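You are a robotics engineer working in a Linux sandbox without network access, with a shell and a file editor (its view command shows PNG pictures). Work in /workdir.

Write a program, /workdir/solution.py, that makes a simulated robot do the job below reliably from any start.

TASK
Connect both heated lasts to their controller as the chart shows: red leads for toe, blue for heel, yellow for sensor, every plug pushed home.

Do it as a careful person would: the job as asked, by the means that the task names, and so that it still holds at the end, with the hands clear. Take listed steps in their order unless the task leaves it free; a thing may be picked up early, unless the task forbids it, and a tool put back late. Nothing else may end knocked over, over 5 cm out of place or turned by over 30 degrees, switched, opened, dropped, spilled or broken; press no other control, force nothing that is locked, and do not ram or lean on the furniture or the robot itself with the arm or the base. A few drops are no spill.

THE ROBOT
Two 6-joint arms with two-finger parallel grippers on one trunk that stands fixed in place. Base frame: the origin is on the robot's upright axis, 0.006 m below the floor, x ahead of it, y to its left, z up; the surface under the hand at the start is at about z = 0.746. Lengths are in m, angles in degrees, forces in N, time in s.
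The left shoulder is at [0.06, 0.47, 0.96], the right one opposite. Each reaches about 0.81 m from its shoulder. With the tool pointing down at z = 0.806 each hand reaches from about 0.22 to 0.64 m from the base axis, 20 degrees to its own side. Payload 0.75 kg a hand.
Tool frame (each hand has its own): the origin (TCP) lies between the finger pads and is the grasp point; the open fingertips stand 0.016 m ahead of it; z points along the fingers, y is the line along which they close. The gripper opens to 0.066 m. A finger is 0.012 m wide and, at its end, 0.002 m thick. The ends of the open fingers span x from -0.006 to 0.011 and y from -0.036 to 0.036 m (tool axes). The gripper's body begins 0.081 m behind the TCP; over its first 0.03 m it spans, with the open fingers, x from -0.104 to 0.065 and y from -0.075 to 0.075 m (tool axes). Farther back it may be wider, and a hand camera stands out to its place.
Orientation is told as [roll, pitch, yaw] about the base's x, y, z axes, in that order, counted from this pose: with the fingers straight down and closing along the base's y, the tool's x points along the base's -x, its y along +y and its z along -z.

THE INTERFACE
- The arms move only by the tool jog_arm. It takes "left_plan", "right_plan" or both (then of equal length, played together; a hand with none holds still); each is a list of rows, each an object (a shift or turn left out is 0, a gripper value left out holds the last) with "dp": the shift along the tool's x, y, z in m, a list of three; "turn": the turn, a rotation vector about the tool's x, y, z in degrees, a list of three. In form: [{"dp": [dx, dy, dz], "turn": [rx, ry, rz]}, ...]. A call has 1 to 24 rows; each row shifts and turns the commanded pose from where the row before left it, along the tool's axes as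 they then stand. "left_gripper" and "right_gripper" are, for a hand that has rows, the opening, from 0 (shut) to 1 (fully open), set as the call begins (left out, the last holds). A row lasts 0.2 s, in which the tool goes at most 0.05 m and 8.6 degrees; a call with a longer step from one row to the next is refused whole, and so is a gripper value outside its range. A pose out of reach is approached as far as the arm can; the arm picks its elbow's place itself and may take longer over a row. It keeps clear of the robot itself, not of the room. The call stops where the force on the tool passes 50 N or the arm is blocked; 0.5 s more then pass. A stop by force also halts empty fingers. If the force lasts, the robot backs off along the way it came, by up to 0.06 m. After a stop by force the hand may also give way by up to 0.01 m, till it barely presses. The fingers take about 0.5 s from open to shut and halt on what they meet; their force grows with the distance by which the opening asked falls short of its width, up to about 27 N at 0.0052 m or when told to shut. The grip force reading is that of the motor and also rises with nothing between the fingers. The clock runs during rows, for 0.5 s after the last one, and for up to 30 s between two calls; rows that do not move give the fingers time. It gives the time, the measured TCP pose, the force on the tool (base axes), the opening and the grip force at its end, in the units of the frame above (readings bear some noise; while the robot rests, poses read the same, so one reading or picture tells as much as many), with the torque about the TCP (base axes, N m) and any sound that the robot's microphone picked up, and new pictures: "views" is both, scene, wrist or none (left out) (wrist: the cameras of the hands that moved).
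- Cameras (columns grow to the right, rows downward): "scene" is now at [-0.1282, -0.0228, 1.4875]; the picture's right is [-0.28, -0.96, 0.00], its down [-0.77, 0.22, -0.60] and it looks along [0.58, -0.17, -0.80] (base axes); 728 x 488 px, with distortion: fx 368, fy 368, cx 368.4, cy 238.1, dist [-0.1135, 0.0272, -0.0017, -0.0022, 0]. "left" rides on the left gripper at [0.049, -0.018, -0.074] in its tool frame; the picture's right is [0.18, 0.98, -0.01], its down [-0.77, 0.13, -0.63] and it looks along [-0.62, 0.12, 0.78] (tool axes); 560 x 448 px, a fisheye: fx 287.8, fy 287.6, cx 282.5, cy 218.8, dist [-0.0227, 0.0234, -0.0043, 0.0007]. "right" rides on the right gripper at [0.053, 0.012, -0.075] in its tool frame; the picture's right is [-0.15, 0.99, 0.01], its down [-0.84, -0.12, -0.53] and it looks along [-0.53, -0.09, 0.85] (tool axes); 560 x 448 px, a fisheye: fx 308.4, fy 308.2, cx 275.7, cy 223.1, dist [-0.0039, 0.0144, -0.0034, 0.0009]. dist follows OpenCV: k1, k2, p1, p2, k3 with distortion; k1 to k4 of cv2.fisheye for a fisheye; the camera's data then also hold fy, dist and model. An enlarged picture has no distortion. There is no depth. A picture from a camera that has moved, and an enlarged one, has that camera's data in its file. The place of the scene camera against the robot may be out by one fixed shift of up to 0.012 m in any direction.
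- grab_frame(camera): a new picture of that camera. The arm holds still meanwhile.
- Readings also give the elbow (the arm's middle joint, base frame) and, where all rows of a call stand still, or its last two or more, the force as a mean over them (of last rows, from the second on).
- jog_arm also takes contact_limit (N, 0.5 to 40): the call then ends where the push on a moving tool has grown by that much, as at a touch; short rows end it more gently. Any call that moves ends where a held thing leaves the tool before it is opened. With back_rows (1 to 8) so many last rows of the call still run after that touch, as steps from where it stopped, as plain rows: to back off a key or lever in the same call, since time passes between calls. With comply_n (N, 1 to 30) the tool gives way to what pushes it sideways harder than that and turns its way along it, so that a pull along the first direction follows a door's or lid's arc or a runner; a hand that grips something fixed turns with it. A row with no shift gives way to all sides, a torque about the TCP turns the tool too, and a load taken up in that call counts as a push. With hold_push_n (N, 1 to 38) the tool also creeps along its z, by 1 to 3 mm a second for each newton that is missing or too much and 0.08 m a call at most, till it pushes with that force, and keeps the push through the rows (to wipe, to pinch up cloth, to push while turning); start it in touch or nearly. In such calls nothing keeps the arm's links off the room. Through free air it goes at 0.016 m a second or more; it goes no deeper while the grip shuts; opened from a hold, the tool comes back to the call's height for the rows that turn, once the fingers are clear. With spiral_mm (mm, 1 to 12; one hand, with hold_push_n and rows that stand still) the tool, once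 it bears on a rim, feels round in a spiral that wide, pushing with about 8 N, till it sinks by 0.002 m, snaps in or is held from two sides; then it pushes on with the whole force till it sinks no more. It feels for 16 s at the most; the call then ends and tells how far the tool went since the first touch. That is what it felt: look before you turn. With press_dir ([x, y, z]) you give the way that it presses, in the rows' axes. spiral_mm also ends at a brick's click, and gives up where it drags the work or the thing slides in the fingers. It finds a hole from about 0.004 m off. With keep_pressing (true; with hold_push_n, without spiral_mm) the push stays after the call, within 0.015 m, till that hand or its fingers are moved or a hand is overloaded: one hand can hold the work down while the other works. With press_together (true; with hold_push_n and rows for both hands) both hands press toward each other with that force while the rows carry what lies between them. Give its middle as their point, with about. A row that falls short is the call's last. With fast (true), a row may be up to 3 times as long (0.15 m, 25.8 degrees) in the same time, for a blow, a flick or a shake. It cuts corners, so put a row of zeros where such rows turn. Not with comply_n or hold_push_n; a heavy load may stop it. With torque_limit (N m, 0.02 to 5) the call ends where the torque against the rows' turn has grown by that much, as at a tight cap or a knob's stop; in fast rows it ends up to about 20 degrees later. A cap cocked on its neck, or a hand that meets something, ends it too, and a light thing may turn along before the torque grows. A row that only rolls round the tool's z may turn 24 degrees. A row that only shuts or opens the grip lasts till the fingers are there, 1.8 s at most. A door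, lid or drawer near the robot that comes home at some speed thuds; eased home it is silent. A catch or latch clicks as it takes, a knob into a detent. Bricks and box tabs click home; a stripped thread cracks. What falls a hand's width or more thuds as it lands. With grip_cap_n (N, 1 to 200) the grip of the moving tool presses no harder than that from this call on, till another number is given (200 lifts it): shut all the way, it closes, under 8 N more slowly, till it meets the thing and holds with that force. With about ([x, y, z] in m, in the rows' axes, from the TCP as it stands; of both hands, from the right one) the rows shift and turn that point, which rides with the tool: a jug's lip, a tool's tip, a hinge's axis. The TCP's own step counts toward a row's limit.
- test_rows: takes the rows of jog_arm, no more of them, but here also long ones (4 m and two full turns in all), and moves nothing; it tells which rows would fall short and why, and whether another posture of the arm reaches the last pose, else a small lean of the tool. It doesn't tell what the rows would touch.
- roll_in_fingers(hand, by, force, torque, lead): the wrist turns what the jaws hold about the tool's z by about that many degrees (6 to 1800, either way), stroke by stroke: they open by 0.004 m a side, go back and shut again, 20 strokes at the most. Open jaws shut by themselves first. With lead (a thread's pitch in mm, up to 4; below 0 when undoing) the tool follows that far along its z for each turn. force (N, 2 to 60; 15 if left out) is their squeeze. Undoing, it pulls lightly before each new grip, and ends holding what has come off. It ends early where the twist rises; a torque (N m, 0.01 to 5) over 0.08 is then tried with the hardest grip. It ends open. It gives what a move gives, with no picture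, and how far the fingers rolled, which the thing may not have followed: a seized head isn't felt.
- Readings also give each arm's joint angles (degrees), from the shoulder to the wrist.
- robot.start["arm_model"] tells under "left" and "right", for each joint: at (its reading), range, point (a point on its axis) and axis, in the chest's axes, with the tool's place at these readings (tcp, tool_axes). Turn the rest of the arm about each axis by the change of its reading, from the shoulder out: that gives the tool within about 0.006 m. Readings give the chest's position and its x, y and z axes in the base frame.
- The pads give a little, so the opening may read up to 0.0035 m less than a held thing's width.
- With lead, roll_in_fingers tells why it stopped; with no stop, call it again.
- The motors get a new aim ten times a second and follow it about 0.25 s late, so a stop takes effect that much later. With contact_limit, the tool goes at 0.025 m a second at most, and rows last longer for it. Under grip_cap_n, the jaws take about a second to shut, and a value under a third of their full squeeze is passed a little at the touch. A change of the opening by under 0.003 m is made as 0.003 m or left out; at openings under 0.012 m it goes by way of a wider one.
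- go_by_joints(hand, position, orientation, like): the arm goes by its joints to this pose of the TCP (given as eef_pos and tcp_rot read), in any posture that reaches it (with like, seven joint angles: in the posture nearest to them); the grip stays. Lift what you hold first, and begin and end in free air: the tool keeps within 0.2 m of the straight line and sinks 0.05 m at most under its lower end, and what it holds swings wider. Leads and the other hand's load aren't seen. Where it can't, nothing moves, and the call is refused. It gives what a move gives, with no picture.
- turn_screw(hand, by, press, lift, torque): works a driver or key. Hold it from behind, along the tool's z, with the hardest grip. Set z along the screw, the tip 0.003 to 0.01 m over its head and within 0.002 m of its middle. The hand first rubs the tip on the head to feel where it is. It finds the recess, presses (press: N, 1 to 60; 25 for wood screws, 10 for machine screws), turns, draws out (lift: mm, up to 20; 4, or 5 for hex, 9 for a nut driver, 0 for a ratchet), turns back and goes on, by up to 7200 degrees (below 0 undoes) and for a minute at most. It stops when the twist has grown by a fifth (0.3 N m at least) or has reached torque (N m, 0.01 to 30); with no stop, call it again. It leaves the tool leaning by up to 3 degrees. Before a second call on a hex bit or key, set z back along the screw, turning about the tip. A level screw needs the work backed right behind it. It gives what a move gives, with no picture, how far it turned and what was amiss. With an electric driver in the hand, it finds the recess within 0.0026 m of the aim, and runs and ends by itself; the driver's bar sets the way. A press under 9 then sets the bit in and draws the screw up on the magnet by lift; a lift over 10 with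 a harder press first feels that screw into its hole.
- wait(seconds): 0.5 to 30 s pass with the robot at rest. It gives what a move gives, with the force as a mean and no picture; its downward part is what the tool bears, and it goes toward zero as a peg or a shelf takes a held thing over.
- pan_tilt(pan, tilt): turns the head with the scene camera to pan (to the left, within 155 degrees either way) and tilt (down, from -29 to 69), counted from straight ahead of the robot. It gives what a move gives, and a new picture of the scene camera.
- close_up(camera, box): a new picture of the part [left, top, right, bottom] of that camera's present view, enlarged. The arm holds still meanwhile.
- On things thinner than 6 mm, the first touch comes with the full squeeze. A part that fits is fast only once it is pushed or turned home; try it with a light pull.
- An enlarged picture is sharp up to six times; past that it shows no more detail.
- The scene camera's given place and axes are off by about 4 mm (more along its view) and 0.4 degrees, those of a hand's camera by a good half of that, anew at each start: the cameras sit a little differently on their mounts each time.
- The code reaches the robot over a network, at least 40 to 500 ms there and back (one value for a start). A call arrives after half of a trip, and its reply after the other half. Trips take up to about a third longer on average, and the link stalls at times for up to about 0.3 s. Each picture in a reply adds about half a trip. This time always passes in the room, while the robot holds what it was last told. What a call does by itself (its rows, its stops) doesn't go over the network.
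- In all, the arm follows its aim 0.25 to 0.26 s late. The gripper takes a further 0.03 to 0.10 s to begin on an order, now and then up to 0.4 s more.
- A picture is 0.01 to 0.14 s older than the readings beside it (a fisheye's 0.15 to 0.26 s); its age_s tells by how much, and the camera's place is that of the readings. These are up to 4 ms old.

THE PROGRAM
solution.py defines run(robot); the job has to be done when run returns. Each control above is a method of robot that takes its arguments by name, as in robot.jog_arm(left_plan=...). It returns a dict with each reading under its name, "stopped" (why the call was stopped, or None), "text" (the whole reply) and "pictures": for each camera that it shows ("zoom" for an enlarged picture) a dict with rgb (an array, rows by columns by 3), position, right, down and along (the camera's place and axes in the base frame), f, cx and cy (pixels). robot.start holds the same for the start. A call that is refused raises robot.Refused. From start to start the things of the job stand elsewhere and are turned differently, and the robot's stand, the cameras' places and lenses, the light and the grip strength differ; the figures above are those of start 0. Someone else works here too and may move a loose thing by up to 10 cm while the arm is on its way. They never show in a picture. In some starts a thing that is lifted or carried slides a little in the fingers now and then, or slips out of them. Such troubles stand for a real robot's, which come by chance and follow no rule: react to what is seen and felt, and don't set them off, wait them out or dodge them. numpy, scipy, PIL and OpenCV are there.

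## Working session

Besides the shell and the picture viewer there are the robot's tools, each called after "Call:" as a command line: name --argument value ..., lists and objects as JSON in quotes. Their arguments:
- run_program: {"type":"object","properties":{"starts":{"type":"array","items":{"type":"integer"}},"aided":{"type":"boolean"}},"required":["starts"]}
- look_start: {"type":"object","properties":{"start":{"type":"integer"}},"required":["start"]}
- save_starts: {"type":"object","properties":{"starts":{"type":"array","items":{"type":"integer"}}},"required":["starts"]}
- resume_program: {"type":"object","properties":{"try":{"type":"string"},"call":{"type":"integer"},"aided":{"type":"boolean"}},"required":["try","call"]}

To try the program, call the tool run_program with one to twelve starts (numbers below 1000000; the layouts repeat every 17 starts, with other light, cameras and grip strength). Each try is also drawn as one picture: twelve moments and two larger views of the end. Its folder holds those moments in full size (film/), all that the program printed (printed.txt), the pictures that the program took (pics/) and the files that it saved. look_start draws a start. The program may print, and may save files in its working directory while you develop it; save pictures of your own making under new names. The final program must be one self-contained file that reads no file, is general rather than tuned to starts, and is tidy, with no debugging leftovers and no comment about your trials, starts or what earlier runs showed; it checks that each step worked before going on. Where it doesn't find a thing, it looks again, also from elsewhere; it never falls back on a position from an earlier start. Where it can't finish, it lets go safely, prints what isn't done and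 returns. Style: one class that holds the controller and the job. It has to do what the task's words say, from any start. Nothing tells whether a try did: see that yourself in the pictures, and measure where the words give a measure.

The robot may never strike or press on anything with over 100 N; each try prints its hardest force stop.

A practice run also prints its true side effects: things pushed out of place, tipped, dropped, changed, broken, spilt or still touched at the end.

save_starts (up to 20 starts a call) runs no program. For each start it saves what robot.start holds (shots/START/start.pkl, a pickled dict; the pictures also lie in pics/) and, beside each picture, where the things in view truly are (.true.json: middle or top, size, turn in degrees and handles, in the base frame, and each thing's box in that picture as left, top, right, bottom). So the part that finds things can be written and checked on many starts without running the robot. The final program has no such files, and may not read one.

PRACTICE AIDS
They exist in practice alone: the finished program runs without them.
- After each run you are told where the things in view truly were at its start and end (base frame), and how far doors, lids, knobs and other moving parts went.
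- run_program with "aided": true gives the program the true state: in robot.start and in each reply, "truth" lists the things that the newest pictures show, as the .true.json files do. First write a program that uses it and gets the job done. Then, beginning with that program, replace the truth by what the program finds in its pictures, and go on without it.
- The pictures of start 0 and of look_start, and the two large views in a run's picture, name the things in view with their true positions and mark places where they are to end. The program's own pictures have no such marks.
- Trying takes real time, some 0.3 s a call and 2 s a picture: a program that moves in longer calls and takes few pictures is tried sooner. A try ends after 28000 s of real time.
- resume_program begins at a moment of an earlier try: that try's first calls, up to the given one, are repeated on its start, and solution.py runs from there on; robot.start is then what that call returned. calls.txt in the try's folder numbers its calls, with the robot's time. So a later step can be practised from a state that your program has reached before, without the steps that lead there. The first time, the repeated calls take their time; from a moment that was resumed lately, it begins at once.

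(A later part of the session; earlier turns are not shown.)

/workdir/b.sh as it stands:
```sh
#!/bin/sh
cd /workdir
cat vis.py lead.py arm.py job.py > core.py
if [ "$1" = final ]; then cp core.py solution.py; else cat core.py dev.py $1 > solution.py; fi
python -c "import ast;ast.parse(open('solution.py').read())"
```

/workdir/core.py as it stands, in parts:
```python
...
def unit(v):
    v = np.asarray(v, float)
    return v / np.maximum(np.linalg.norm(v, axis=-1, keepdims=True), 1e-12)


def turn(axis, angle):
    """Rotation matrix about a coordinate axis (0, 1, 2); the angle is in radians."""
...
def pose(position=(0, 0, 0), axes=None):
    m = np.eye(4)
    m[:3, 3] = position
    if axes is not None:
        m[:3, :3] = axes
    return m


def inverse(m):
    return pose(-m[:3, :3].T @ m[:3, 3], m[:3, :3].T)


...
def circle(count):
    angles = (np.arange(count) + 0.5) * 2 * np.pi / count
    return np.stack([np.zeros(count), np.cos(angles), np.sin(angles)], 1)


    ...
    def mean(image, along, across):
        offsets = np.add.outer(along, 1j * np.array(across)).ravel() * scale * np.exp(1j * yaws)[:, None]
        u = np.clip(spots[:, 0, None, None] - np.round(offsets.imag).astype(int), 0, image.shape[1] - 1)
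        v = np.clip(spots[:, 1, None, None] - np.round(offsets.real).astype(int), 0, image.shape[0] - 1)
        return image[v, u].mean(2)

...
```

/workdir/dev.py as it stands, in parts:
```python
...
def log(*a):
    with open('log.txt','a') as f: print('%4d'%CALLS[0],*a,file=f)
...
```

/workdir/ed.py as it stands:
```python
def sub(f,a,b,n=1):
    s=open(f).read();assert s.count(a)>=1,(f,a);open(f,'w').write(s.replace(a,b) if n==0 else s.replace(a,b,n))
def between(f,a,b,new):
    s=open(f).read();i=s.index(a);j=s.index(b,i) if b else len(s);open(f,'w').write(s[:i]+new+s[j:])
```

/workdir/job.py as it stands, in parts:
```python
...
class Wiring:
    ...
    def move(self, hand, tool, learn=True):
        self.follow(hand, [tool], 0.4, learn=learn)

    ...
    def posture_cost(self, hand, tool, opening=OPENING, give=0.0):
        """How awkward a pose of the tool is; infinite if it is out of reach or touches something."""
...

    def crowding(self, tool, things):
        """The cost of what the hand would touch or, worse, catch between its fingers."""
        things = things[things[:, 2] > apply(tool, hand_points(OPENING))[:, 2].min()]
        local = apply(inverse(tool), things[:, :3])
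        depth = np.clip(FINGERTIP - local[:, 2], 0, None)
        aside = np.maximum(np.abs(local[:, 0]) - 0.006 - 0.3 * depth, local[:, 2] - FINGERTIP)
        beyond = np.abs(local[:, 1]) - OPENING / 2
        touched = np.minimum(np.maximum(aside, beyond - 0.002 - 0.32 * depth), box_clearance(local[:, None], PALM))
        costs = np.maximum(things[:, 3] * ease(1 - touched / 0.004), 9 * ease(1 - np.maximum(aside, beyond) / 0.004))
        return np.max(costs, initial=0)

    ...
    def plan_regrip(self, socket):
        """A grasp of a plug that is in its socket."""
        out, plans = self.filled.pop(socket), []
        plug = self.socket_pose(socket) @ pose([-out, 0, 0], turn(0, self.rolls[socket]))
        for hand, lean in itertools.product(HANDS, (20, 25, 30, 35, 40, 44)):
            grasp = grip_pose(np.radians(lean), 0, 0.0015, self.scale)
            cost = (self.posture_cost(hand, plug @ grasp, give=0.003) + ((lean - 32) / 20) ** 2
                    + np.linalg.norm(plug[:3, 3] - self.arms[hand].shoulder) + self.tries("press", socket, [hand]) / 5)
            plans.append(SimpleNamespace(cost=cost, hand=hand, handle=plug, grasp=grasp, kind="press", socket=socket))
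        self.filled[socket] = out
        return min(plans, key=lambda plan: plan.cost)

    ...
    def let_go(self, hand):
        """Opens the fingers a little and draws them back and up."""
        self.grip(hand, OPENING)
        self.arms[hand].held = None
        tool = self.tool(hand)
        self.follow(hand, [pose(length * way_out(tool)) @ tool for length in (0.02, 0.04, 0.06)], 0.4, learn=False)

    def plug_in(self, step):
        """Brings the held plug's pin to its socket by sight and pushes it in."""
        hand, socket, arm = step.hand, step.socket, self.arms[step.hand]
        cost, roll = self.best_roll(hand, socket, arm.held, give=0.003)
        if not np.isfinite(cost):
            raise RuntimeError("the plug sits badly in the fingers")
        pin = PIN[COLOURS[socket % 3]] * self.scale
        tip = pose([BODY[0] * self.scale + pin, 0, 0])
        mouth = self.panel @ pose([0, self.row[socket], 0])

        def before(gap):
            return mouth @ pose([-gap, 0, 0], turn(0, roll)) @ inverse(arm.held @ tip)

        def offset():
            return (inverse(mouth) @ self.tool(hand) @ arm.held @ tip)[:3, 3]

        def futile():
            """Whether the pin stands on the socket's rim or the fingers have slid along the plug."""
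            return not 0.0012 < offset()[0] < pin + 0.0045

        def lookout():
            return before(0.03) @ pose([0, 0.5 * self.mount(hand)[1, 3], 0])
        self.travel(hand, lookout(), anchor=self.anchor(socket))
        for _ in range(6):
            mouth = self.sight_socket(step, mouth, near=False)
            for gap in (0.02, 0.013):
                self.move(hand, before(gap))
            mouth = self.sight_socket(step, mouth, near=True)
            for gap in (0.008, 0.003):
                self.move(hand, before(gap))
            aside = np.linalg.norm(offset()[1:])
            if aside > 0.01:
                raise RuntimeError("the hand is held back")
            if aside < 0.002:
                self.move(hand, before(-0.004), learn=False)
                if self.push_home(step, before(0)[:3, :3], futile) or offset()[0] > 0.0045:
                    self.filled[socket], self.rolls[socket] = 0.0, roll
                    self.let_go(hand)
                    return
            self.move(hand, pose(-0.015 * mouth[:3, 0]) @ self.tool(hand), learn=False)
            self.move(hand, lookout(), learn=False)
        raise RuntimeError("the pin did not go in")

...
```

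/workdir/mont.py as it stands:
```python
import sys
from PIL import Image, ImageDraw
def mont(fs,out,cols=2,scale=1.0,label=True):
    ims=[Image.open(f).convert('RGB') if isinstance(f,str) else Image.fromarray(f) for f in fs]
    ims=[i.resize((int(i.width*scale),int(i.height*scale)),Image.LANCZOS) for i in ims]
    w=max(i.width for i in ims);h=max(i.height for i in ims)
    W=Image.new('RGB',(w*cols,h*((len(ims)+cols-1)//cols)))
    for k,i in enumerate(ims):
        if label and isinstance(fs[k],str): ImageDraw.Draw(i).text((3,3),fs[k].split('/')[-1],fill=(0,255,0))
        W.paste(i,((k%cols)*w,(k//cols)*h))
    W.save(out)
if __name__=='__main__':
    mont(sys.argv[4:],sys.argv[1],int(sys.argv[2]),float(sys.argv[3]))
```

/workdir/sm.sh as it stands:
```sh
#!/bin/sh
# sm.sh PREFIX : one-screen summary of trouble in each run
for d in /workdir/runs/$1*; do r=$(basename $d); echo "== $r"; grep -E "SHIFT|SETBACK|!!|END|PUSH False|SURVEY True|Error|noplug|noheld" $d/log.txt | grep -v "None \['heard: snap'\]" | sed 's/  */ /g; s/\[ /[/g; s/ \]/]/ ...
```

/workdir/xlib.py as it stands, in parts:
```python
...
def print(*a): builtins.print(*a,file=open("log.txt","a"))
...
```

```bash
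cd /workdir && cp core.py v/core_v27.py && ./sm.sh 046 100 | grep -v "SHIFT-shift" | grep -v "SURVEY True" | grep -v "SHIFT-drag"; sed -n 215,490p vis.py
```

```text
== 046_start306
 411 END 12 missing [] steps 14 t=1213
== 046_start307
 331 STEP left yellow 5 cost 11.8 at [-14.3 219.2 0] [0] grasp [-40 0 -0] z11 SHIFT-lift [-188 238.3
 343 !! jog_arm None ['heard: pop']
 475 END 12 missing [] steps 16 t=1372
== 046_start308
 131 PUSH False [0.1 -0.1 -0.6] 6:[0.5 -0.4 -0.1] end [0.3 -0.5 -0.1]
 142 PUSH False [0.7 -0.6 0.1] 6:[0.8 -0.5 0.2] end [3 -0.1 0.3]
 153 PUSH False [0.5 -0.8 -0.1] 6:[0.6 -0.6 -0.1] end [0.4 -0.9 0.1]
 164 PUSH False [0.6 -0.7 0.1] 6:[0.9 -0.6 0.3] end [0.4 -0.7 0.1]
 175 PUSH False [0.1 -1 -0.7] 6:[0.3 -1 -0.5] end [-0.2 -1.1 -0.6]
 186 PUSH False [-0.1 -1.1 -0.3] 6:[0 -1.1 -0.2] end [-0.2 -1.2 -0.1]
 188 SETBACK the pin did not go in
 215 PUSH False [-0.4 -2.3 -0.2] 6:[-0.3 -2.2 -0.2] end [-0.7 -2.8 -0.3]
 226 PUSH False [0.5 -0.9 -0.3] 6:[0.6 -0.8 -0.3] end [0.3 -1 -0.1]
 351 PUSH False [0.4 -1.1 -0.2] 6:[0.7 -0.9 -0.1] end [3.1 0.5 1]
 512 END 12 missing [] steps 14 t=1511
== 046_start310
 230 PUSH False [0.8 0.8 -0.5] 6:[0.9 1.8 -0.8] end [0.8 1.4 -0.6]
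 241 PUSH False [0.5 1.5 -0.8] 6:[0.4 2.1 -1.3] end [1.1 1.9 -0.3]
 458 END 12 missing [] steps 15 t=1316
== 046_start312
 218 SETBACK the fingers did not close on the plug's sides
 450 END 12 missing [] steps 17 t=1361
== 046_start314
 399 END 12 missing [] steps 13 t=1091
== 046_start315
 391 END 12 missing [] steps 13 t=1047
== 046_start317
 132 SETBACK the fingers did not close on the plug's sides
 401 END 12 missing [] steps 13 t=1166
== 046_start318
 173 PUSH False [-0.4 -0.4 -1.5] 6:[-0.4 -0.8 -2.7] end [2.2 0 -1.6]
 212 PUSH False [-0.3 -2.6 -1.6] 6:[-0 -3.6 -3.4] end [-0.2 -3.5 -3.2]
 474 END 12 missing [] steps 15 t=1406
== 046_start319
 233 PUSH False [-0.6 0.7 -1.8] 6:[-0.2 0.7 -1.9] end [-0.7 -0.3 -2]
 244 PUSH False [-0.6 -3.1 -3.4] 6:[-0.5 -3.5 -4] end [-0.6 -4.2 -4.2]
 255 PUSH False [-0.7 -2.9 -3.8] 6:[-0.5 -2.9 -4.1] end [-0.4 -3.5 -4.7]
 411 PUSH False [-0.3 1.8 -0.8] 6:[-0.3 1.9 -0.9] end [-0.5 1.8 -0.7]
 433 END 12 missing [] steps 12 t=1241
== 046_start320
 228 PUSH False [-0.4 -0.9 -0.5] 6:[-0.3 -0.9 -0.7] end [-0.5 -1.1 -0.7]
 239 PUSH False [-0.1 -0.6 -0.2] 6:[0.3 -0.6 -1] end [0.3 -0.5 -1.6]
 250 PUSH False [0.3 -0.3 -0.2] 6:[0.5 -0.3 -0.4] end [0.3 -0.4 -0.4]
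 435 END 12 missing [] steps 14 t=1288
== 046_start322
 423 END 12 missing [] steps 15 t=1211

def circle(count):
    angles = (np.arange(count) + 0.5) * 2 * np.pi / count
    return np.stack([np.zeros(count), np.cos(angles), np.sin(angles)], 1)


# ---------------------------------------------------------------- sockets
# The panel frame has x into the units' fronts, y to the left along the row of sockets, z up.

def socket_row(scale):
    """The y of the twelve sockets in the panel frame, from left to right."""
    pitch = PITCH * scale
    last = UNIT_SPACING - 0.587 * pitch
    middles = np.array([last, 1.5 * pitch, -1.5 * pitch, -last])
    return (middles[:, None] + pitch * np.array([1, 0, -1])).ravel()


def seek_rings(pic, camera, row, scale, reach, hidden=None):
    """Shifts the camera along the panel to where the picture shows the rings best."""
    cell = 0.001
    margin = reach + 0.02
    near = np.flatnonzero(np.abs(row - camera[1, 3]) < 0.1 + abs(camera[0, 3]))
    span = np.arange(-margin, margin + cell / 2, cell)
    ys, zs = np.meshgrid(span, span)
    radius = np.hypot(*np.mgrid[-18:19, -18:19]) * cell / scale
    ring = ((radius > RING_INNER + 0.0005) & (radius < RING_OUTER - 0.0005)).astype(np.float32)
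    core = (radius < RING_INNER - 0.0005).astype(np.float32)
    halo = ((radius > RING_OUTER + 0.001) & (radius < RING_OUTER + 0.005)).astype(np.float32)
    kernel = ring / ring.sum() - 0.6 * core / core.sum() - 0.6 * halo / halo.sum()
    score = np.zeros_like(ys)
    for k in near:
        pixels = project(pic, apply(inverse(camera), np.stack([0 * ys, ys + row[k], zs], -1)))
        patch = np.clip(sample(layers(pic)[COLOURS[k % 3]], pixels), 0, 0.45)
        if hidden is not None:
            patch *= 1 - sample(hidden, pixels)
        score += np.maximum(cv2.filter2D(patch, -1, kernel), 0) ** 2
    score[np.hypot(ys, zs) > reach] = 0
    best = np.argmax(score)
    return pose([0, -ys.flat[best], -zs.flat[best]]) @ camera


def fit_rings(pic, camera, row, scale, pivot, sigma, widths=(0.004, 0.003, 0.002), hidden=None):
    """Refines the camera's pose in the panel frame on the rings' edges.

    Gives the pose and, for each ring, the share of its edges that agree with it.
    """
    spokes = circle(32)
    index = np.repeat(np.arange(len(row)), 2 * len(spokes))
    way = np.tile(np.r_[spokes, -spokes], (len(row), 1))
    radius = np.tile(np.repeat([RING_OUTER, -RING_INNER], len(spokes)), len(row)) * scale
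    centre = np.outer(row[index], [0, 1, 0])
    around, back = pose(pivot), pose(-np.asarray(pivot)) @ camera
    x = np.zeros(7)
    share = np.zeros(len(row))
    for width in widths:
        now = around @ twist(x) @ back
        steps = radius[:, None] + np.linspace(-width, width, 25)
        pixels = project(pic, apply(inverse(now), centre[:, None] + way[:, None] * steps[..., None]))
        profiles = np.empty(steps.shape)
        for k, colour in enumerate(COLOURS):
            profiles[index % 3 == k] = sample(layers(pic)[colour], pixels[index % 3 == k], np.nan)
        light = sample(layers(pic)["light"], pixels) + 0.08
        place, found = falling_edges(profiles * light / light.max(1, keepdims=True), 0.06)
        edges = apply(inverse(now), centre + way * (radius + place * width)[:, None])
        if hidden is not None:
            found &= sample(hidden, project(pic, edges)) < 0.5
        if found.sum() < 8:
            return camera, np.zeros(len(row))

        def residuals(x):
            hits = on_plane(around @ twist(x) @ back, edges[found], 0)
            return np.linalg.norm(hits - centre[found], axis=1) - np.abs(radius[found] + x[6])

        x = robust_fit(residuals, x, np.r_[sigma, 0.0001], width * 1.2, 2)
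        x = robust_fit(residuals, x, np.r_[sigma, 0.0001], width * 0.4, 3)
        good = np.abs(residuals(x)) < 0.0005
        share = np.bincount(index[found][good], minlength=len(row)) / (2 * len(spokes))
    return around @ twist(x) @ back, share


def ring_marks(pic):
    """The colour number and pixel of each coloured ring with a dark middle."""
    marks = []
    for k, colour in enumerate(COLOURS):
        layer = layers(pic)[colour]
        for level in (0.2, 0.3, 0.4, 0.5):
            outlines, tree = cv2.findContours((layer > level).astype(np.uint8), cv2.RETR_CCOMP, cv2.CHAIN_APPROX_NONE)
            for hole, links in zip(outlines, tree[0] if outlines else ()):
                if links[3] < 0 or len(hole) < 12:
                    continue
                inner, outer = cv2.fitEllipse(hole), cv2.fitEllipse(outlines[links[3]])
                middle = np.array(outer[0])
                if (np.linalg.norm(middle - inner[0]) < 0.08 * outer[1][1]
                        and sample(layer, middle[None]) < level - 0.12
                        and 1.15 < outer[1][1] / max(inner[1][1], 1) < 2.6 and outer[1][0] > 0.4 * outer[1][1]
                        and all(np.linalg.norm(middle - other) > 4 for _, other in marks)):
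                    marks.append((k, middle))
    return marks


def match_rings(pic, camera, row, pivot):
    """Moves the camera's pose in the panel frame so that the rings in its picture fall on their sockets."""
    marks = ring_marks(pic)
    if not marks:
        return None
    sights = rays(pic, [pixel for _, pixel in marks])
    sockets = np.outer(row, [0, 1, 0])
    gaps = np.linalg.norm(on_plane(camera, sights, 0)[:, None] - sockets, axis=2)
    gaps[np.array([k for k, _ in marks])[:, None] != np.arange(12) % 3] = np.inf
    near = (gaps.min(1) < 0.06) & (sights @ camera[0, :3] > 0.4)
    if near.sum() < 2:
        return None
    sights, sockets = sights[near], sockets[gaps.argmin(1)[near]]

    def moved(x):
        return pose(pivot) @ twist(x) @ pose(-np.asarray(pivot)) @ camera

    x = np.zeros(6)
    for cut in (0.1, 0.03, 0.01, 0.004):
        x = robust_fit(lambda x: (on_plane(moved(x), sights, 0) - sockets)[:, 1:].ravel(),
                       x, np.array([1, 3, 3, 10, 2, 4]) * max(cut, 0.01), cut, 2)
    return moved(x)


def fit_panel(eye, colours, sights, height):
    """The panel's pose and scale from lines of sight to rings, and which sockets were among them."""
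    def meet(level):
        return (eye + sights * ((level - eye[2]) / sights[:, 2])[:, None])[:, :2]

    def sockets(x):
        return x[:2] + np.outer(socket_row(1 + x[4]), [-np.sin(x[3]), np.cos(x[3])])

    def pairs(x, limit):
        gaps = np.linalg.norm(meet(height + x[2])[:, None] - sockets(x), axis=2)
        return np.nonzero((gaps < limit) & (colours[:, None] == np.arange(12) % 3))

    spots, best, most = meet(height), None, 0
    for i in np.flatnonzero(colours == 0):
        for j in np.flatnonzero(colours > 0):
            step = (spots[i] - spots[j]) / colours[j]
            scale = np.linalg.norm(step) / PITCH
            if abs(scale - 1) > 0.15 or step[1] < abs(step[0]):
                continue
            for red in socket_row(scale)[::3]:
                x = np.r_[spots[i] - unit(step) * red, 0, np.arctan2(-step[0], step[1]), scale - 1]
                for limit in (0.025, 0.012, 0.004):
                    seen, which = pairs(x, limit)
                    x = robust_fit(lambda x: (meet(height + x[2])[seen] - sockets(x)[which]).ravel(),
                                   x, [3, 3, 0.03, 1, 0.05], 1.5 * limit, 2)
                which = set(pairs(x, 0.003)[1])
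                if len(which) > most:
                    best, most = (pose([x[0], x[1], height + x[2]], turn(2, x[3])), 1 + x[4], which), len(which)
            if most == 12:
                return best
    return best


# ---------------------------------------------------------------- plugs
# A plug's frame has its origin in the middle of the body and x toward the pin.

def plug_outlines(pic, plug, scale):
    """Outlines of the body and the boot, each as model points and pixels; plug is in the camera's frame."""
    signs = np.array([[a, b, c] for a in (-1, 1) for b in (-1, 1) for c in (-1, 1)])
    corners = signs * (BODY - BODY_ROUND) * scale
    sight = unit(corners - inverse(plug)[:3, 3])
    side = unit(np.cross(sight, plug[0, :3]))
    ring = circle(20)
    rounds = ring[None, :, 1:2] * side[:, None] + ring[None, :, 2:] * np.cross(sight, side)[:, None]
    body = (corners[:, None] + rounds * BODY_ROUND * scale).reshape(-1, 3)
    boot = np.r_[ring * BOOT_WIDE - [BODY[0], 0, 0], ring * BOOT_NARROW - [BODY[0] + BOOT_LENGTH, 0, 0]] * scale
    outlines = []
    for points in (body, boot):
        pixels = np.clip(project(pic, apply(plug, points)), -5000, 5000).astype(np.float32)
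        hull = cv2.convexHull(pixels, returnPoints=False)[:, 0]
        outlines.append((points[hull], pixels[hull]))
    return outlines


def spread(points, pixels, count):
    """Evenly spaced model points along an outline, with their outward directions in the picture."""
    points, pixels = np.r_[points, points[:1]], np.r_[pixels, pixels[:1]]
    sides = np.diff(pixels, axis=0)
    ends = np.r_[0, np.cumsum(np.linalg.norm(sides, axis=1))]
    places = (np.arange(count) + 0.5) * ends[-1] / count
    along = unit(sides[np.clip(np.searchsorted(ends, places) - 1, 0, len(sides) - 1)])
    return np.stack([np.interp(places, ends, c) for c in points.T], 1), np.c_[along[:, 1], -along[:, 0]]


def depth_inside(outline, pixels):
    return np.array([cv2.pointPolygonTest(outline, (float(u), float(v)), True) for u, v in pixels])


def fit_plug(pic, colour, plug, scale, sigma, hidden=None):
    """Refines a plug's pose in the camera's frame on its outline; also gives the share that agrees."""
    tint = np.maximum(layers(pic)[colour], 0)
    blackness = -tint - np.minimum(layers(pic)["light"], 0.7)
    x, share = np.zeros(6), 0.0
    for width in (0.004, 0.003, 0.002, 0.0015):
        now = plug @ twist(x)
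        per_metre = pic["f"] / max(np.linalg.norm(now[:3, 3]), 0.03)
        body, boot = plug_outlines(pic, now, scale)
        from_behind = inverse(now)[0, 3] < -BODY[0] * scale
        points, normals, targets, tried = [], [], [], 0
        for part, other, image, count, covered in ((body, boot, tint, 56, from_behind),
                                                   (boot, body, blackness, 28, not from_behind)):
            model, out = spread(*part, count)
            pixels = project(pic, apply(now, model))
            shown = depth_inside(other[1], pixels) < (-0.0003 * per_metre if covered else np.inf)
            if hidden is not None and part is body:
                shown &= sample(hidden, pixels) < 0.5
            steps = np.linspace(-width, width, 25) * per_metre
            place, found = falling_edges(sample(image, pixels[:, None] + out[:, None] * steps[:, None], np.nan), 0.07)
            found &= shown
            tried += shown.sum()
            points.append(model[found])
            normals.append(out[found])
            targets.append((pixels + out * (place * width * per_metre)[:, None])[found])
        points, normals, targets = (np.concatenate(v) for v in (points, normals, targets))
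        if len(points) < 10:
            return now, 0.0

        def residuals(x):
            return ((project(pic, apply(plug @ twist(x), points)) - targets) * normals).sum(1) / per_metre

        x = robust_fit(residuals, x, sigma, width * 1.3, 2)
        x = robust_fit(residuals, x, sigma, width * 0.5, 2)
        share = (np.abs(residuals(x)) < max(0.0004, 0.8 / per_metre)).sum() / tried
    return plug @ twist(x), share


def seek_plug(pic, colour, plug, scale, reach, sizes=(0.93, 1.0, 1.08)):
    """Moves a plug's pose (camera frame) by up to reach to where the picture shows that shape best."""
    distance = np.linalg.norm(plug[:3, 3])
    shrink = min(1.0, 1200 * distance / pic["f"])
    per_metre = shrink * pic["f"] / distance
    tint, light = (cv2.resize(layers(pic)[name], None, fx=shrink, fy=shrink, interpolation=cv2.INTER_AREA)
                   for name in (colour, "light"))
    tint = np.clip((tint - 0.15) / 0.25, 0, 1)
    dark = np.clip((0.6 - light) / 0.25, 0, 1) * (1 - tint)
    middle = project(pic, plug[:3, 3])
    rows, columns = np.indices(tint.shape)
    away = np.hypot(columns - middle[0] * shrink, rows - middle[1] * shrink) / (reach * per_metre)
    half = int(0.032 * per_metre)
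    best = (-np.inf, plug)
    for size in sizes:
        body, boot = (cv2.fillConvexPoly(np.zeros((2 * half + 1,) * 2, np.float32),
                                         np.round((pixels - middle) * shrink * size + half).astype(np.int32), 1)
                      for _, pixels in plug_outlines(pic, plug, scale))
        both = np.maximum(body, boot)
        body, boot = (both - boot, boot) if inverse(plug)[0, 3] < 0 else (body, both - body)
        halo = cv2.dilate(both, np.ones((7, 7))) - both
        score = (cv2.filter2D(tint, -1, body / body.sum() - 0.7 * halo / halo.sum(), borderType=cv2.BORDER_CONSTANT)
                 + 0.4 * cv2.filter2D(dark, -1, boot / max(boot.sum(), 1), borderType=cv2.BORDER_CONSTANT))
        score = np.where(away < 1, score - 0.1 * away ** 2, -np.inf)
        k = np.argmax(score)
        if score.flat[k] > best[0]:
            sight = rays(pic, (np.array([columns.flat[k], rows.flat[k]]) + 0.5) / shrink - 0.5)[0]
            best = (score.flat[k], pose(sight * distance / size, plug[:3, :3]))
    return best[1]


def standoff(pic, colour, plug, scale):
    """How far a plug stands back along its axis from that pose (camera frame); None if there is no plug."""
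    back = np.arange(-0.024, 0.016, 0.00025)
    line = np.outer(back + (BODY[0] + BOOT_LENGTH) * scale, [-1, 0, 0]) + [0, 0, CABLE_RADIUS]
    pixels = project(pic, apply(plug, line))
    tint = sample(layers(pic)[colour], pixels)
    rise = ndimage.gaussian_filter1d(tint * sample(layers(pic)["light"], pixels), 4, order=1)
    return back[np.argmax(rise * (back > -0.005))] if np.median(tint[back < -0.012]) > 0.15 else None
```

```bash
cd /workdir && python - <<'EOF'
import ast,re,collections
s=open('core.py').read();t=ast.parse(s)
words=collections.Counter(re.findall(r'\w+',s))
for n in ast.walk(t):
    if isinstance(n,ast.FunctionDef):
        if words[n.name]<2: print('unused fn',n.name)
        names=collections.Counter(x.id for x in ast.walk(n) if isinstance(x,ast.Name) and isinstance(x.ctx,ast.Load))
        for a in n.args.args:
            if a.arg not in names: print('unused arg',n.name,a.arg)
        for x in ast.walk(n):
            if isinstance(x,ast.Name) and isinstance(x.ctx,ast.Store) and x.id not in names and x.id!='_': print('unused var',n.name,x.id)
for n in t.body:
    if isinstance(n,ast.Assign):
        for x in ast.walk(n.targets[0]):
            if isinstance(x,ast.Name) and words[x.id]<2: print('unused const',x.id)
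EOF
grep -n -i -E "open\(|pickle|truth|trial|debug|start [0-9]|print" core.py; wc -l core.py
```

```text
unused fn run
unused fn __init__
unused arg crowding self
1727:        """Does the job and prints how far it got."""
1732:            print(f"Stopped: {trouble}.")
1735:            print(f"Not done: the {COLOURS[socket % 3]} plug for the {GROUPS[socket // 3]} {fault}.")
1737:            print("All twelve plugs are home.")
1741 core.py
```

```bash
cd /workdir && awk '$1>=112 && $1<=240' runs/046_start308/log.txt | grep -E "STEP|ring|PUSH|held|grip" | cut -c1-150 | head -64; cd runs/046_start308; python ../../mont.py ../../v/m.png 3 0.75 d0123_ring.jpg d0126_ring.jpg d0148_ring.jpg d0210_ring.jpg d0221_ring.jpg d0232_ring.jpg
```

```text
 113 STEP left yellow 2 cost 0.3 at [-132.   336.5  -33.5] [ 0.   0.  62.8] grasp [-40.   0.  -0.] z11 
 119   grip 0.0134 33.2
 121   held [0.77, 0.79, 0.81] [ 0.1  0.  -0.2] [-0.  -0.2  0.2] c-2 0.0134 33.7
 123   held [0.84] [-0.8 -0.1  0.4] [-0.  -0.1  0.2] c-1 0.0134 33.2
 123   ring 0.50 [0.1 1.4 0.6] plug [-57.9 -10.5   2. ] [-0.2 -0.4  0.4]
 126   held [0.85] [-0.1 -0.1  0. ] [ 0.   0.  -0.2] c-1 0.0134 33.0
 126   ring 0.31 [-0.  -0.1 -0.1] plug [-40.9  -1.1  -0. ] [-0.4  0.1 -0.3]
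 131   PUSH False [ 0.1 -0.1 -0.6] 6:[ 0.5 -0.4 -0.1] end [ 0.3 -0.5 -0.1]
 134   held [0.83] [-0.1 -0.1  0.1] [-0.  -0.4 -0.2] c-1 0.0134 32.8
 134   ring 0.53 [-0.   0.1  0.3] plug [-56.9  -7.   -2.3] [ 0.3  0.  -0.2]
 137   held [0.84] [ 0.4  0.1 -0.2] [-0.   0.2 -0.1] c-1 0.0134 32.9
 137   ring 0.25 [ 0.  -0.4  0.1] plug [-39.7   0.4   0. ] [ 0.   0.2 -0.1]
 142   PUSH False [ 0.7 -0.6  0.1] 6:[ 0.8 -0.5  0.2] end [ 3.  -0.1  0.3]
 145   held [0.83] [-0.4 -0.1  0.2] [ 0.  -0.2 -0.1] c-1 0.0134 32.9
 145   ring 0.48 [ 0.   0.3 -0.2] plug [-56.8  -6.1  -2.2] [ 0.4  0.1 -0.1]
 148   held [0.85] [ 0.3  0.1 -0.2] [-0.   0.3  0.1] c-1 0.0134 32.7
 148   ring 0.28 [-0.  -0.1  0.1] plug [-40.6  -0.1  -1.6] [-0.1  0.4  0.1]
 153   PUSH False [ 0.5 -0.8 -0.1] 6:[ 0.6 -0.6 -0.1] end [ 0.4 -0.9  0.1]
 156   held [0.85] [ 0.  -0.1  0.1] [ 0.  -0.4 -0.3] c-1 0.0134 33.1
 156   ring 0.45 [ 0.  -0.1 -0.1] plug [-55.8  -5.9  -2.3] [ 0.4 -0.2 -0.2]
 159   held [0.84] [-0.   0.1  0. ] [-0.   0.1  0.2] c-0 0.0134 32.9
 159   ring 0.25 [-0.   0.2  0.1] plug [-39.4   0.8  -0.4] [-0.1  0.1  0.1]
 164   PUSH False [ 0.6 -0.7  0.1] 6:[ 0.9 -0.6  0.3] end [ 0.4 -0.7  0.1]
 167   held [0.8] [-0.4 -0.2  0.4] [ 0.  -1.  -0.6] c-1 0.0134 33.4
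 167   ring 0.48 [ 0.   0.  -0.1] plug [-57.   -6.5  -2.3] [ 0.4 -0.6 -0.2]
 170   held [0.85] [ 0.6  0.2 -0.5] [-0.   1.   0.4] c-1 0.0134 33.3
 170   ring 0.28 [-0.  -0.  -0.1] plug [-40.7   0.2  -1. ] [0.1 1.  0.4]
 175   PUSH False [ 0.1 -1.  -0.7] 6:[ 0.3 -1.  -0.5] end [-0.2 -1.1 -0.6]
 178   held [0.83] [-0.5 -0.2  0.5] [ 0.  -1.1 -0.4] c-1 0.0134 33.1
 178   ring 0.48 [ 0.  -0.3  0.1] plug [-57.4  -6.4  -2.3] [ 0.4 -0.6 -0.3]
 181   held [0.87] [ 0.3  0.2 -0.4] [-0.   0.9  0.3] c-2 0.0134 33.1
 181   ring 0.25 [-0.   0.1 -0.1] plug [-39.2  -0.1  -0.4] [0.1 0.7 0.6]
 186   PUSH False [-0.1 -1.1 -0.3] 6:[ 0.  -1.1 -0.2] end [-0.2 -1.2 -0.1]
 197 STEP left yellow 2 cost 0.4 at [-93.3 256.7 -33.5] [ 0.   0.  23.9] grasp [-44.   0.  -0.] z10 
 203   grip 0.0134 32.6
 205   held [0.87] [-0.1 -0.1 -0.2] [ 0.  -0.2 -0.1] c-1 0.0134 32.8
 207   held [0.83] [-0.4 -0.   0.2] [-0.  -0.2  0.3] c-1 0.0134 33.0
 207   ring 0.45 [0.1 1.3 0.9] plug [-58.2  -8.9   0.8] [ 0.1 -0.3  0.5]
 210   held [0.81] [-0.1  0.   0. ] [ 0.   0.1 -0.1] c-1 0.0134 32.9
 210   ring 0.20 [ 0.  -0.2  0.2] plug [-41.1  -0.2   1.5] [ 0.1 -0.2 -0.2]
 215   PUSH False [-0.4 -2.3 -0.2] 6:[-0.3 -2.2 -0.2] end [-0.7 -2.8 -0.3]
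 218   held [0.85] [ 0. -0.  0.] [-0.  -0.2 -0.2] c-0 0.0134 32.8
 218   ring 0.42 [-0.  -0.  -0.3] plug [-56.8  -6.5  -1.9] [ 0.1  0.1 -0.2]
 221   held [0.81] [-0.  0. -0.] [ 0.  -0.   0.1] c-1 0.0134 32.9
 221   ring 0.25 [0.  0.1 0.1] plug [-40.3  -1.1   0.4] [-0.1  0.1 -0. ]
 226   PUSH False [ 0.5 -0.9 -0.3] 6:[ 0.6 -0.8 -0.3] end [ 0.3 -1.  -0.1]
 229   held [0.81] [0. 0. 0.] [-0.  -0.2 -0. ] c-1 0.0134 33.1
 229   ring 0.55 [ 0.  -0.1  0. ] plug [-57.8  -8.6  -1.7] [ 0.3  0.1 -0.1]
 232   held [0.78, 0.77, 0.8] [-0.1 -0.   0.1] [ 0.  -0.3 -0.2] c-1 0.0134 32.9
 232   ring 0.27 [-0.   0.2 -0.2] plug [-41.4  -1.1  -0.1] [-0.3 -0.3 -0.2]
 239   PUSH True [3.8 0.1 1. ] 6:[ 6.5 -0.1  1.4] 11:[9.9 0.1 1.2] 15:[13.2  0.2  1.4] end [12.9 -0.1  1.3]
```

View /workdir/v/m.png

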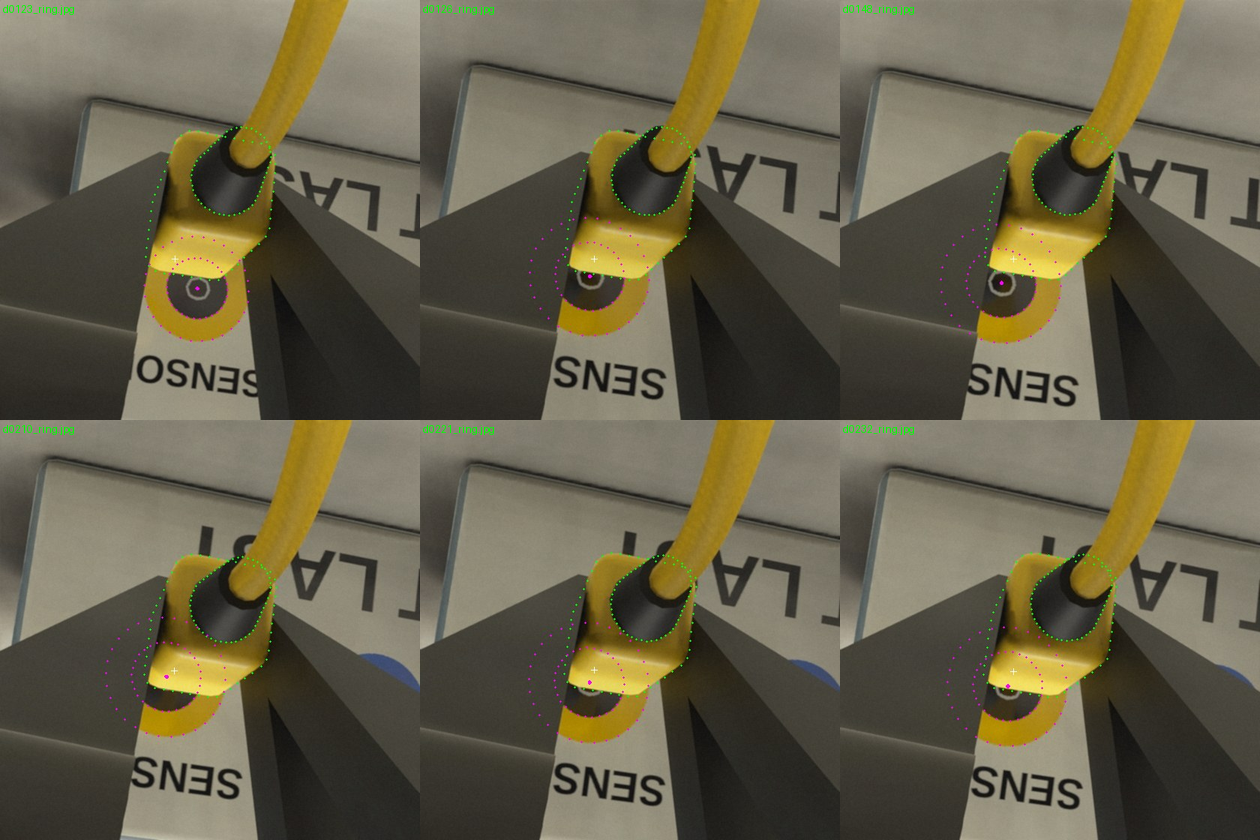

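```bash
cd /workdir && cat > an28.py <<'EOF'
import glob,re,numpy as np,cv2
R=[]
for d in sorted(sum([glob.glob('runs/%s_*'%p) for p in ('022','023','027','034','041','043','046')],[])):
    prev=None
    for l in open(d+'/log.txt'):
        if ' STEP ' in l: t=l.split();h,c,so=t[2],t[3],int(t[4]);press='press' in l;prev=None
        if ' PUSH ' in l and not press:
            v=[[float(x) for x in m.split()] for m in re.findall(r'\[(.*?)\]',l)]
            miss=len(v)==3 and v[1][0]<1.3 and 'False' in l
            R.append((h,c,so,v[0],miss,prev));prev=v[0] if miss else None
im=np.full((800,800,3),255,np.uint8)
for i,h in enumerate(('left','right')):
  for j,y in enumerate((True,False)):
    S=[r for r in R if r[0]==h and (r[1]=='yellow')==y];o=np.array([200+400*i,200+400*j])
    for k in (1,2,3): cv2.circle(im,tuple(o.tolist()),50*k,(200,200,200))
    for r in S: cv2.circle(im,tuple((o+np.array([r[3][1],-r[3][2]])*50+np.random.uniform(-2,2,2)).astype(int).tolist()),3,(0,0,255) if r[4] else (0,160,0) if r[3][0]>2 else (255,120,0),-1)
    cv2.putText(im,'%s %s %d/%d'%(h,'yellow' if y else 'r/b',sum(r[4] for r in S),len(S)),(o[0]-190,o[1]-180),0,.6,(0,0,0))
    G=np.array([r[3] for r in S if r[3][0]>2]);print(h,y,len(G),G.mean(0).round(2),G.std(0).round(2))
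cv2.imwrite('v/m.png',im)
P=np.array([r[5][1:]+r[3][1:] for r in R if r[5]]);print(len(P),np.corrcoef(P.T).round(2),sum(r[4] for r in R if r[5]))
EOF
python an28.py
```

```text
left True 74 [ 2.89 -0.03  0.39] [0.53 0.27 0.36]
left False 123 [ 2.61 -0.05  0.29] [0.45 0.27 0.38]
right True 157 [3.16 0.16 0.24] [0.56 0.26 0.32]
right False 172 [2.59 0.2  0.26] [0.43 0.29 0.35]
66 [[ 1.   -0.07  0.46  0.2 ]
 [-0.07  1.    0.09  0.33]
 [ 0.46  0.09  1.    0.5 ]
 [ 0.2   0.33  0.5   1.  ]] 21
```

View /workdir/v/m.png

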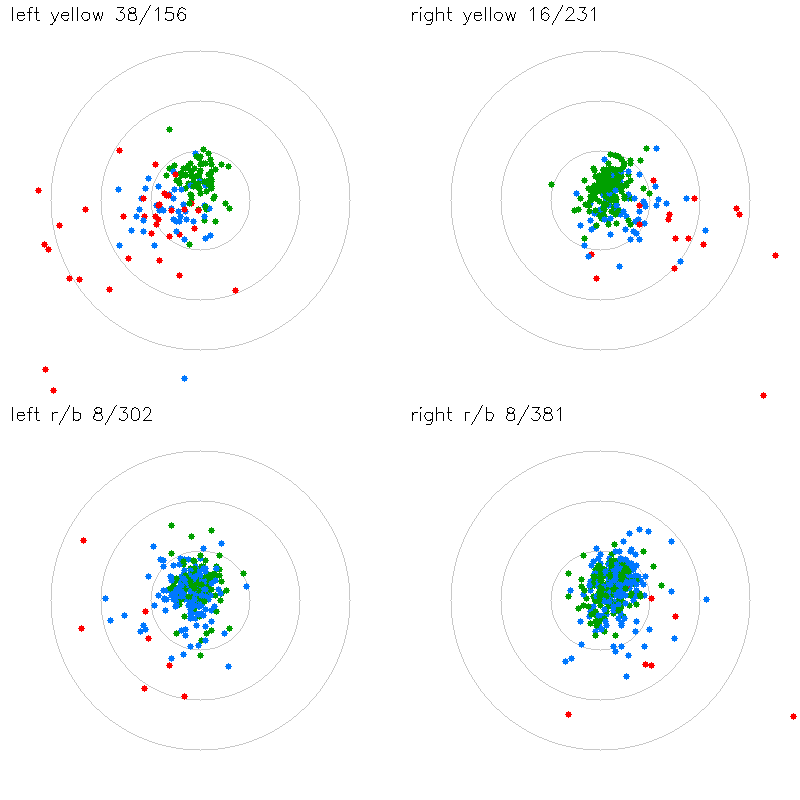

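```bash
cd /workdir && python - <<'EOF'
from ed import *
sub('job.py','''        """Brings the held plug's pin to its socket by sight and pushes it in."""
''','''        """Brings the held plug's pin to its socket by sight and pushes it in.

        The soft arm gives downward and away from its shoulder as the pin touches, so the aim
        allows for that; after a miss it moves away from where the pin stood.
        """
''')
sub('job.py','''        mouth = self.panel @ pose([0, self.row[socket], 0])

        def before(gap):
            return mouth @ pose([-gap, 0, 0], turn(0, roll)) @ inverse(arm.held @ tip)
''','''        mouth = self.panel @ pose([0, self.row[socket], 0])
        allowance = np.array([0, 0.0004 * np.sign(arm.shoulder[1]), 0.0005])

        def before(gap):
            return mouth @ pose(allowance - [gap, 0, 0], turn(0, roll)) @ inverse(arm.held @ tip)
''')
sub('job.py','''            aside = np.linalg.norm(offset()[1:])
''','''            aside = np.linalg.norm((offset() - allowance)[1:])
''')
sub('job.py','''                    self.let_go(hand)
                    return
            self.move(hand, pose(-0.015''','''                    self.let_go(hand)
                    return
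                allowance = np.clip(allowance - 0.0004 * unit(offset() * [0, 1, 1]), -0.0012, 0.0012)
            self.move(hand, pose(-0.015''')
sub('job.py','''            cost = (self.posture_cost(hand, plug @ grasp, give=0.003) + ((lean - 32) / 20) ** 2
''','''            cost = (min(self.posture_cost(hand, plug @ grasp, give=0.003), 8) + ((lean - 32) / 20) ** 2
''')
sub('job.py','''    def crowding(self, tool, things):
''','''    @staticmethod
    def crowding(tool, things):
''')
EOF
./b.sh && awk 'length>120' core.py; diff v/core_v27.py core.py | grep -c '^[<>]'
```

```text
17
```

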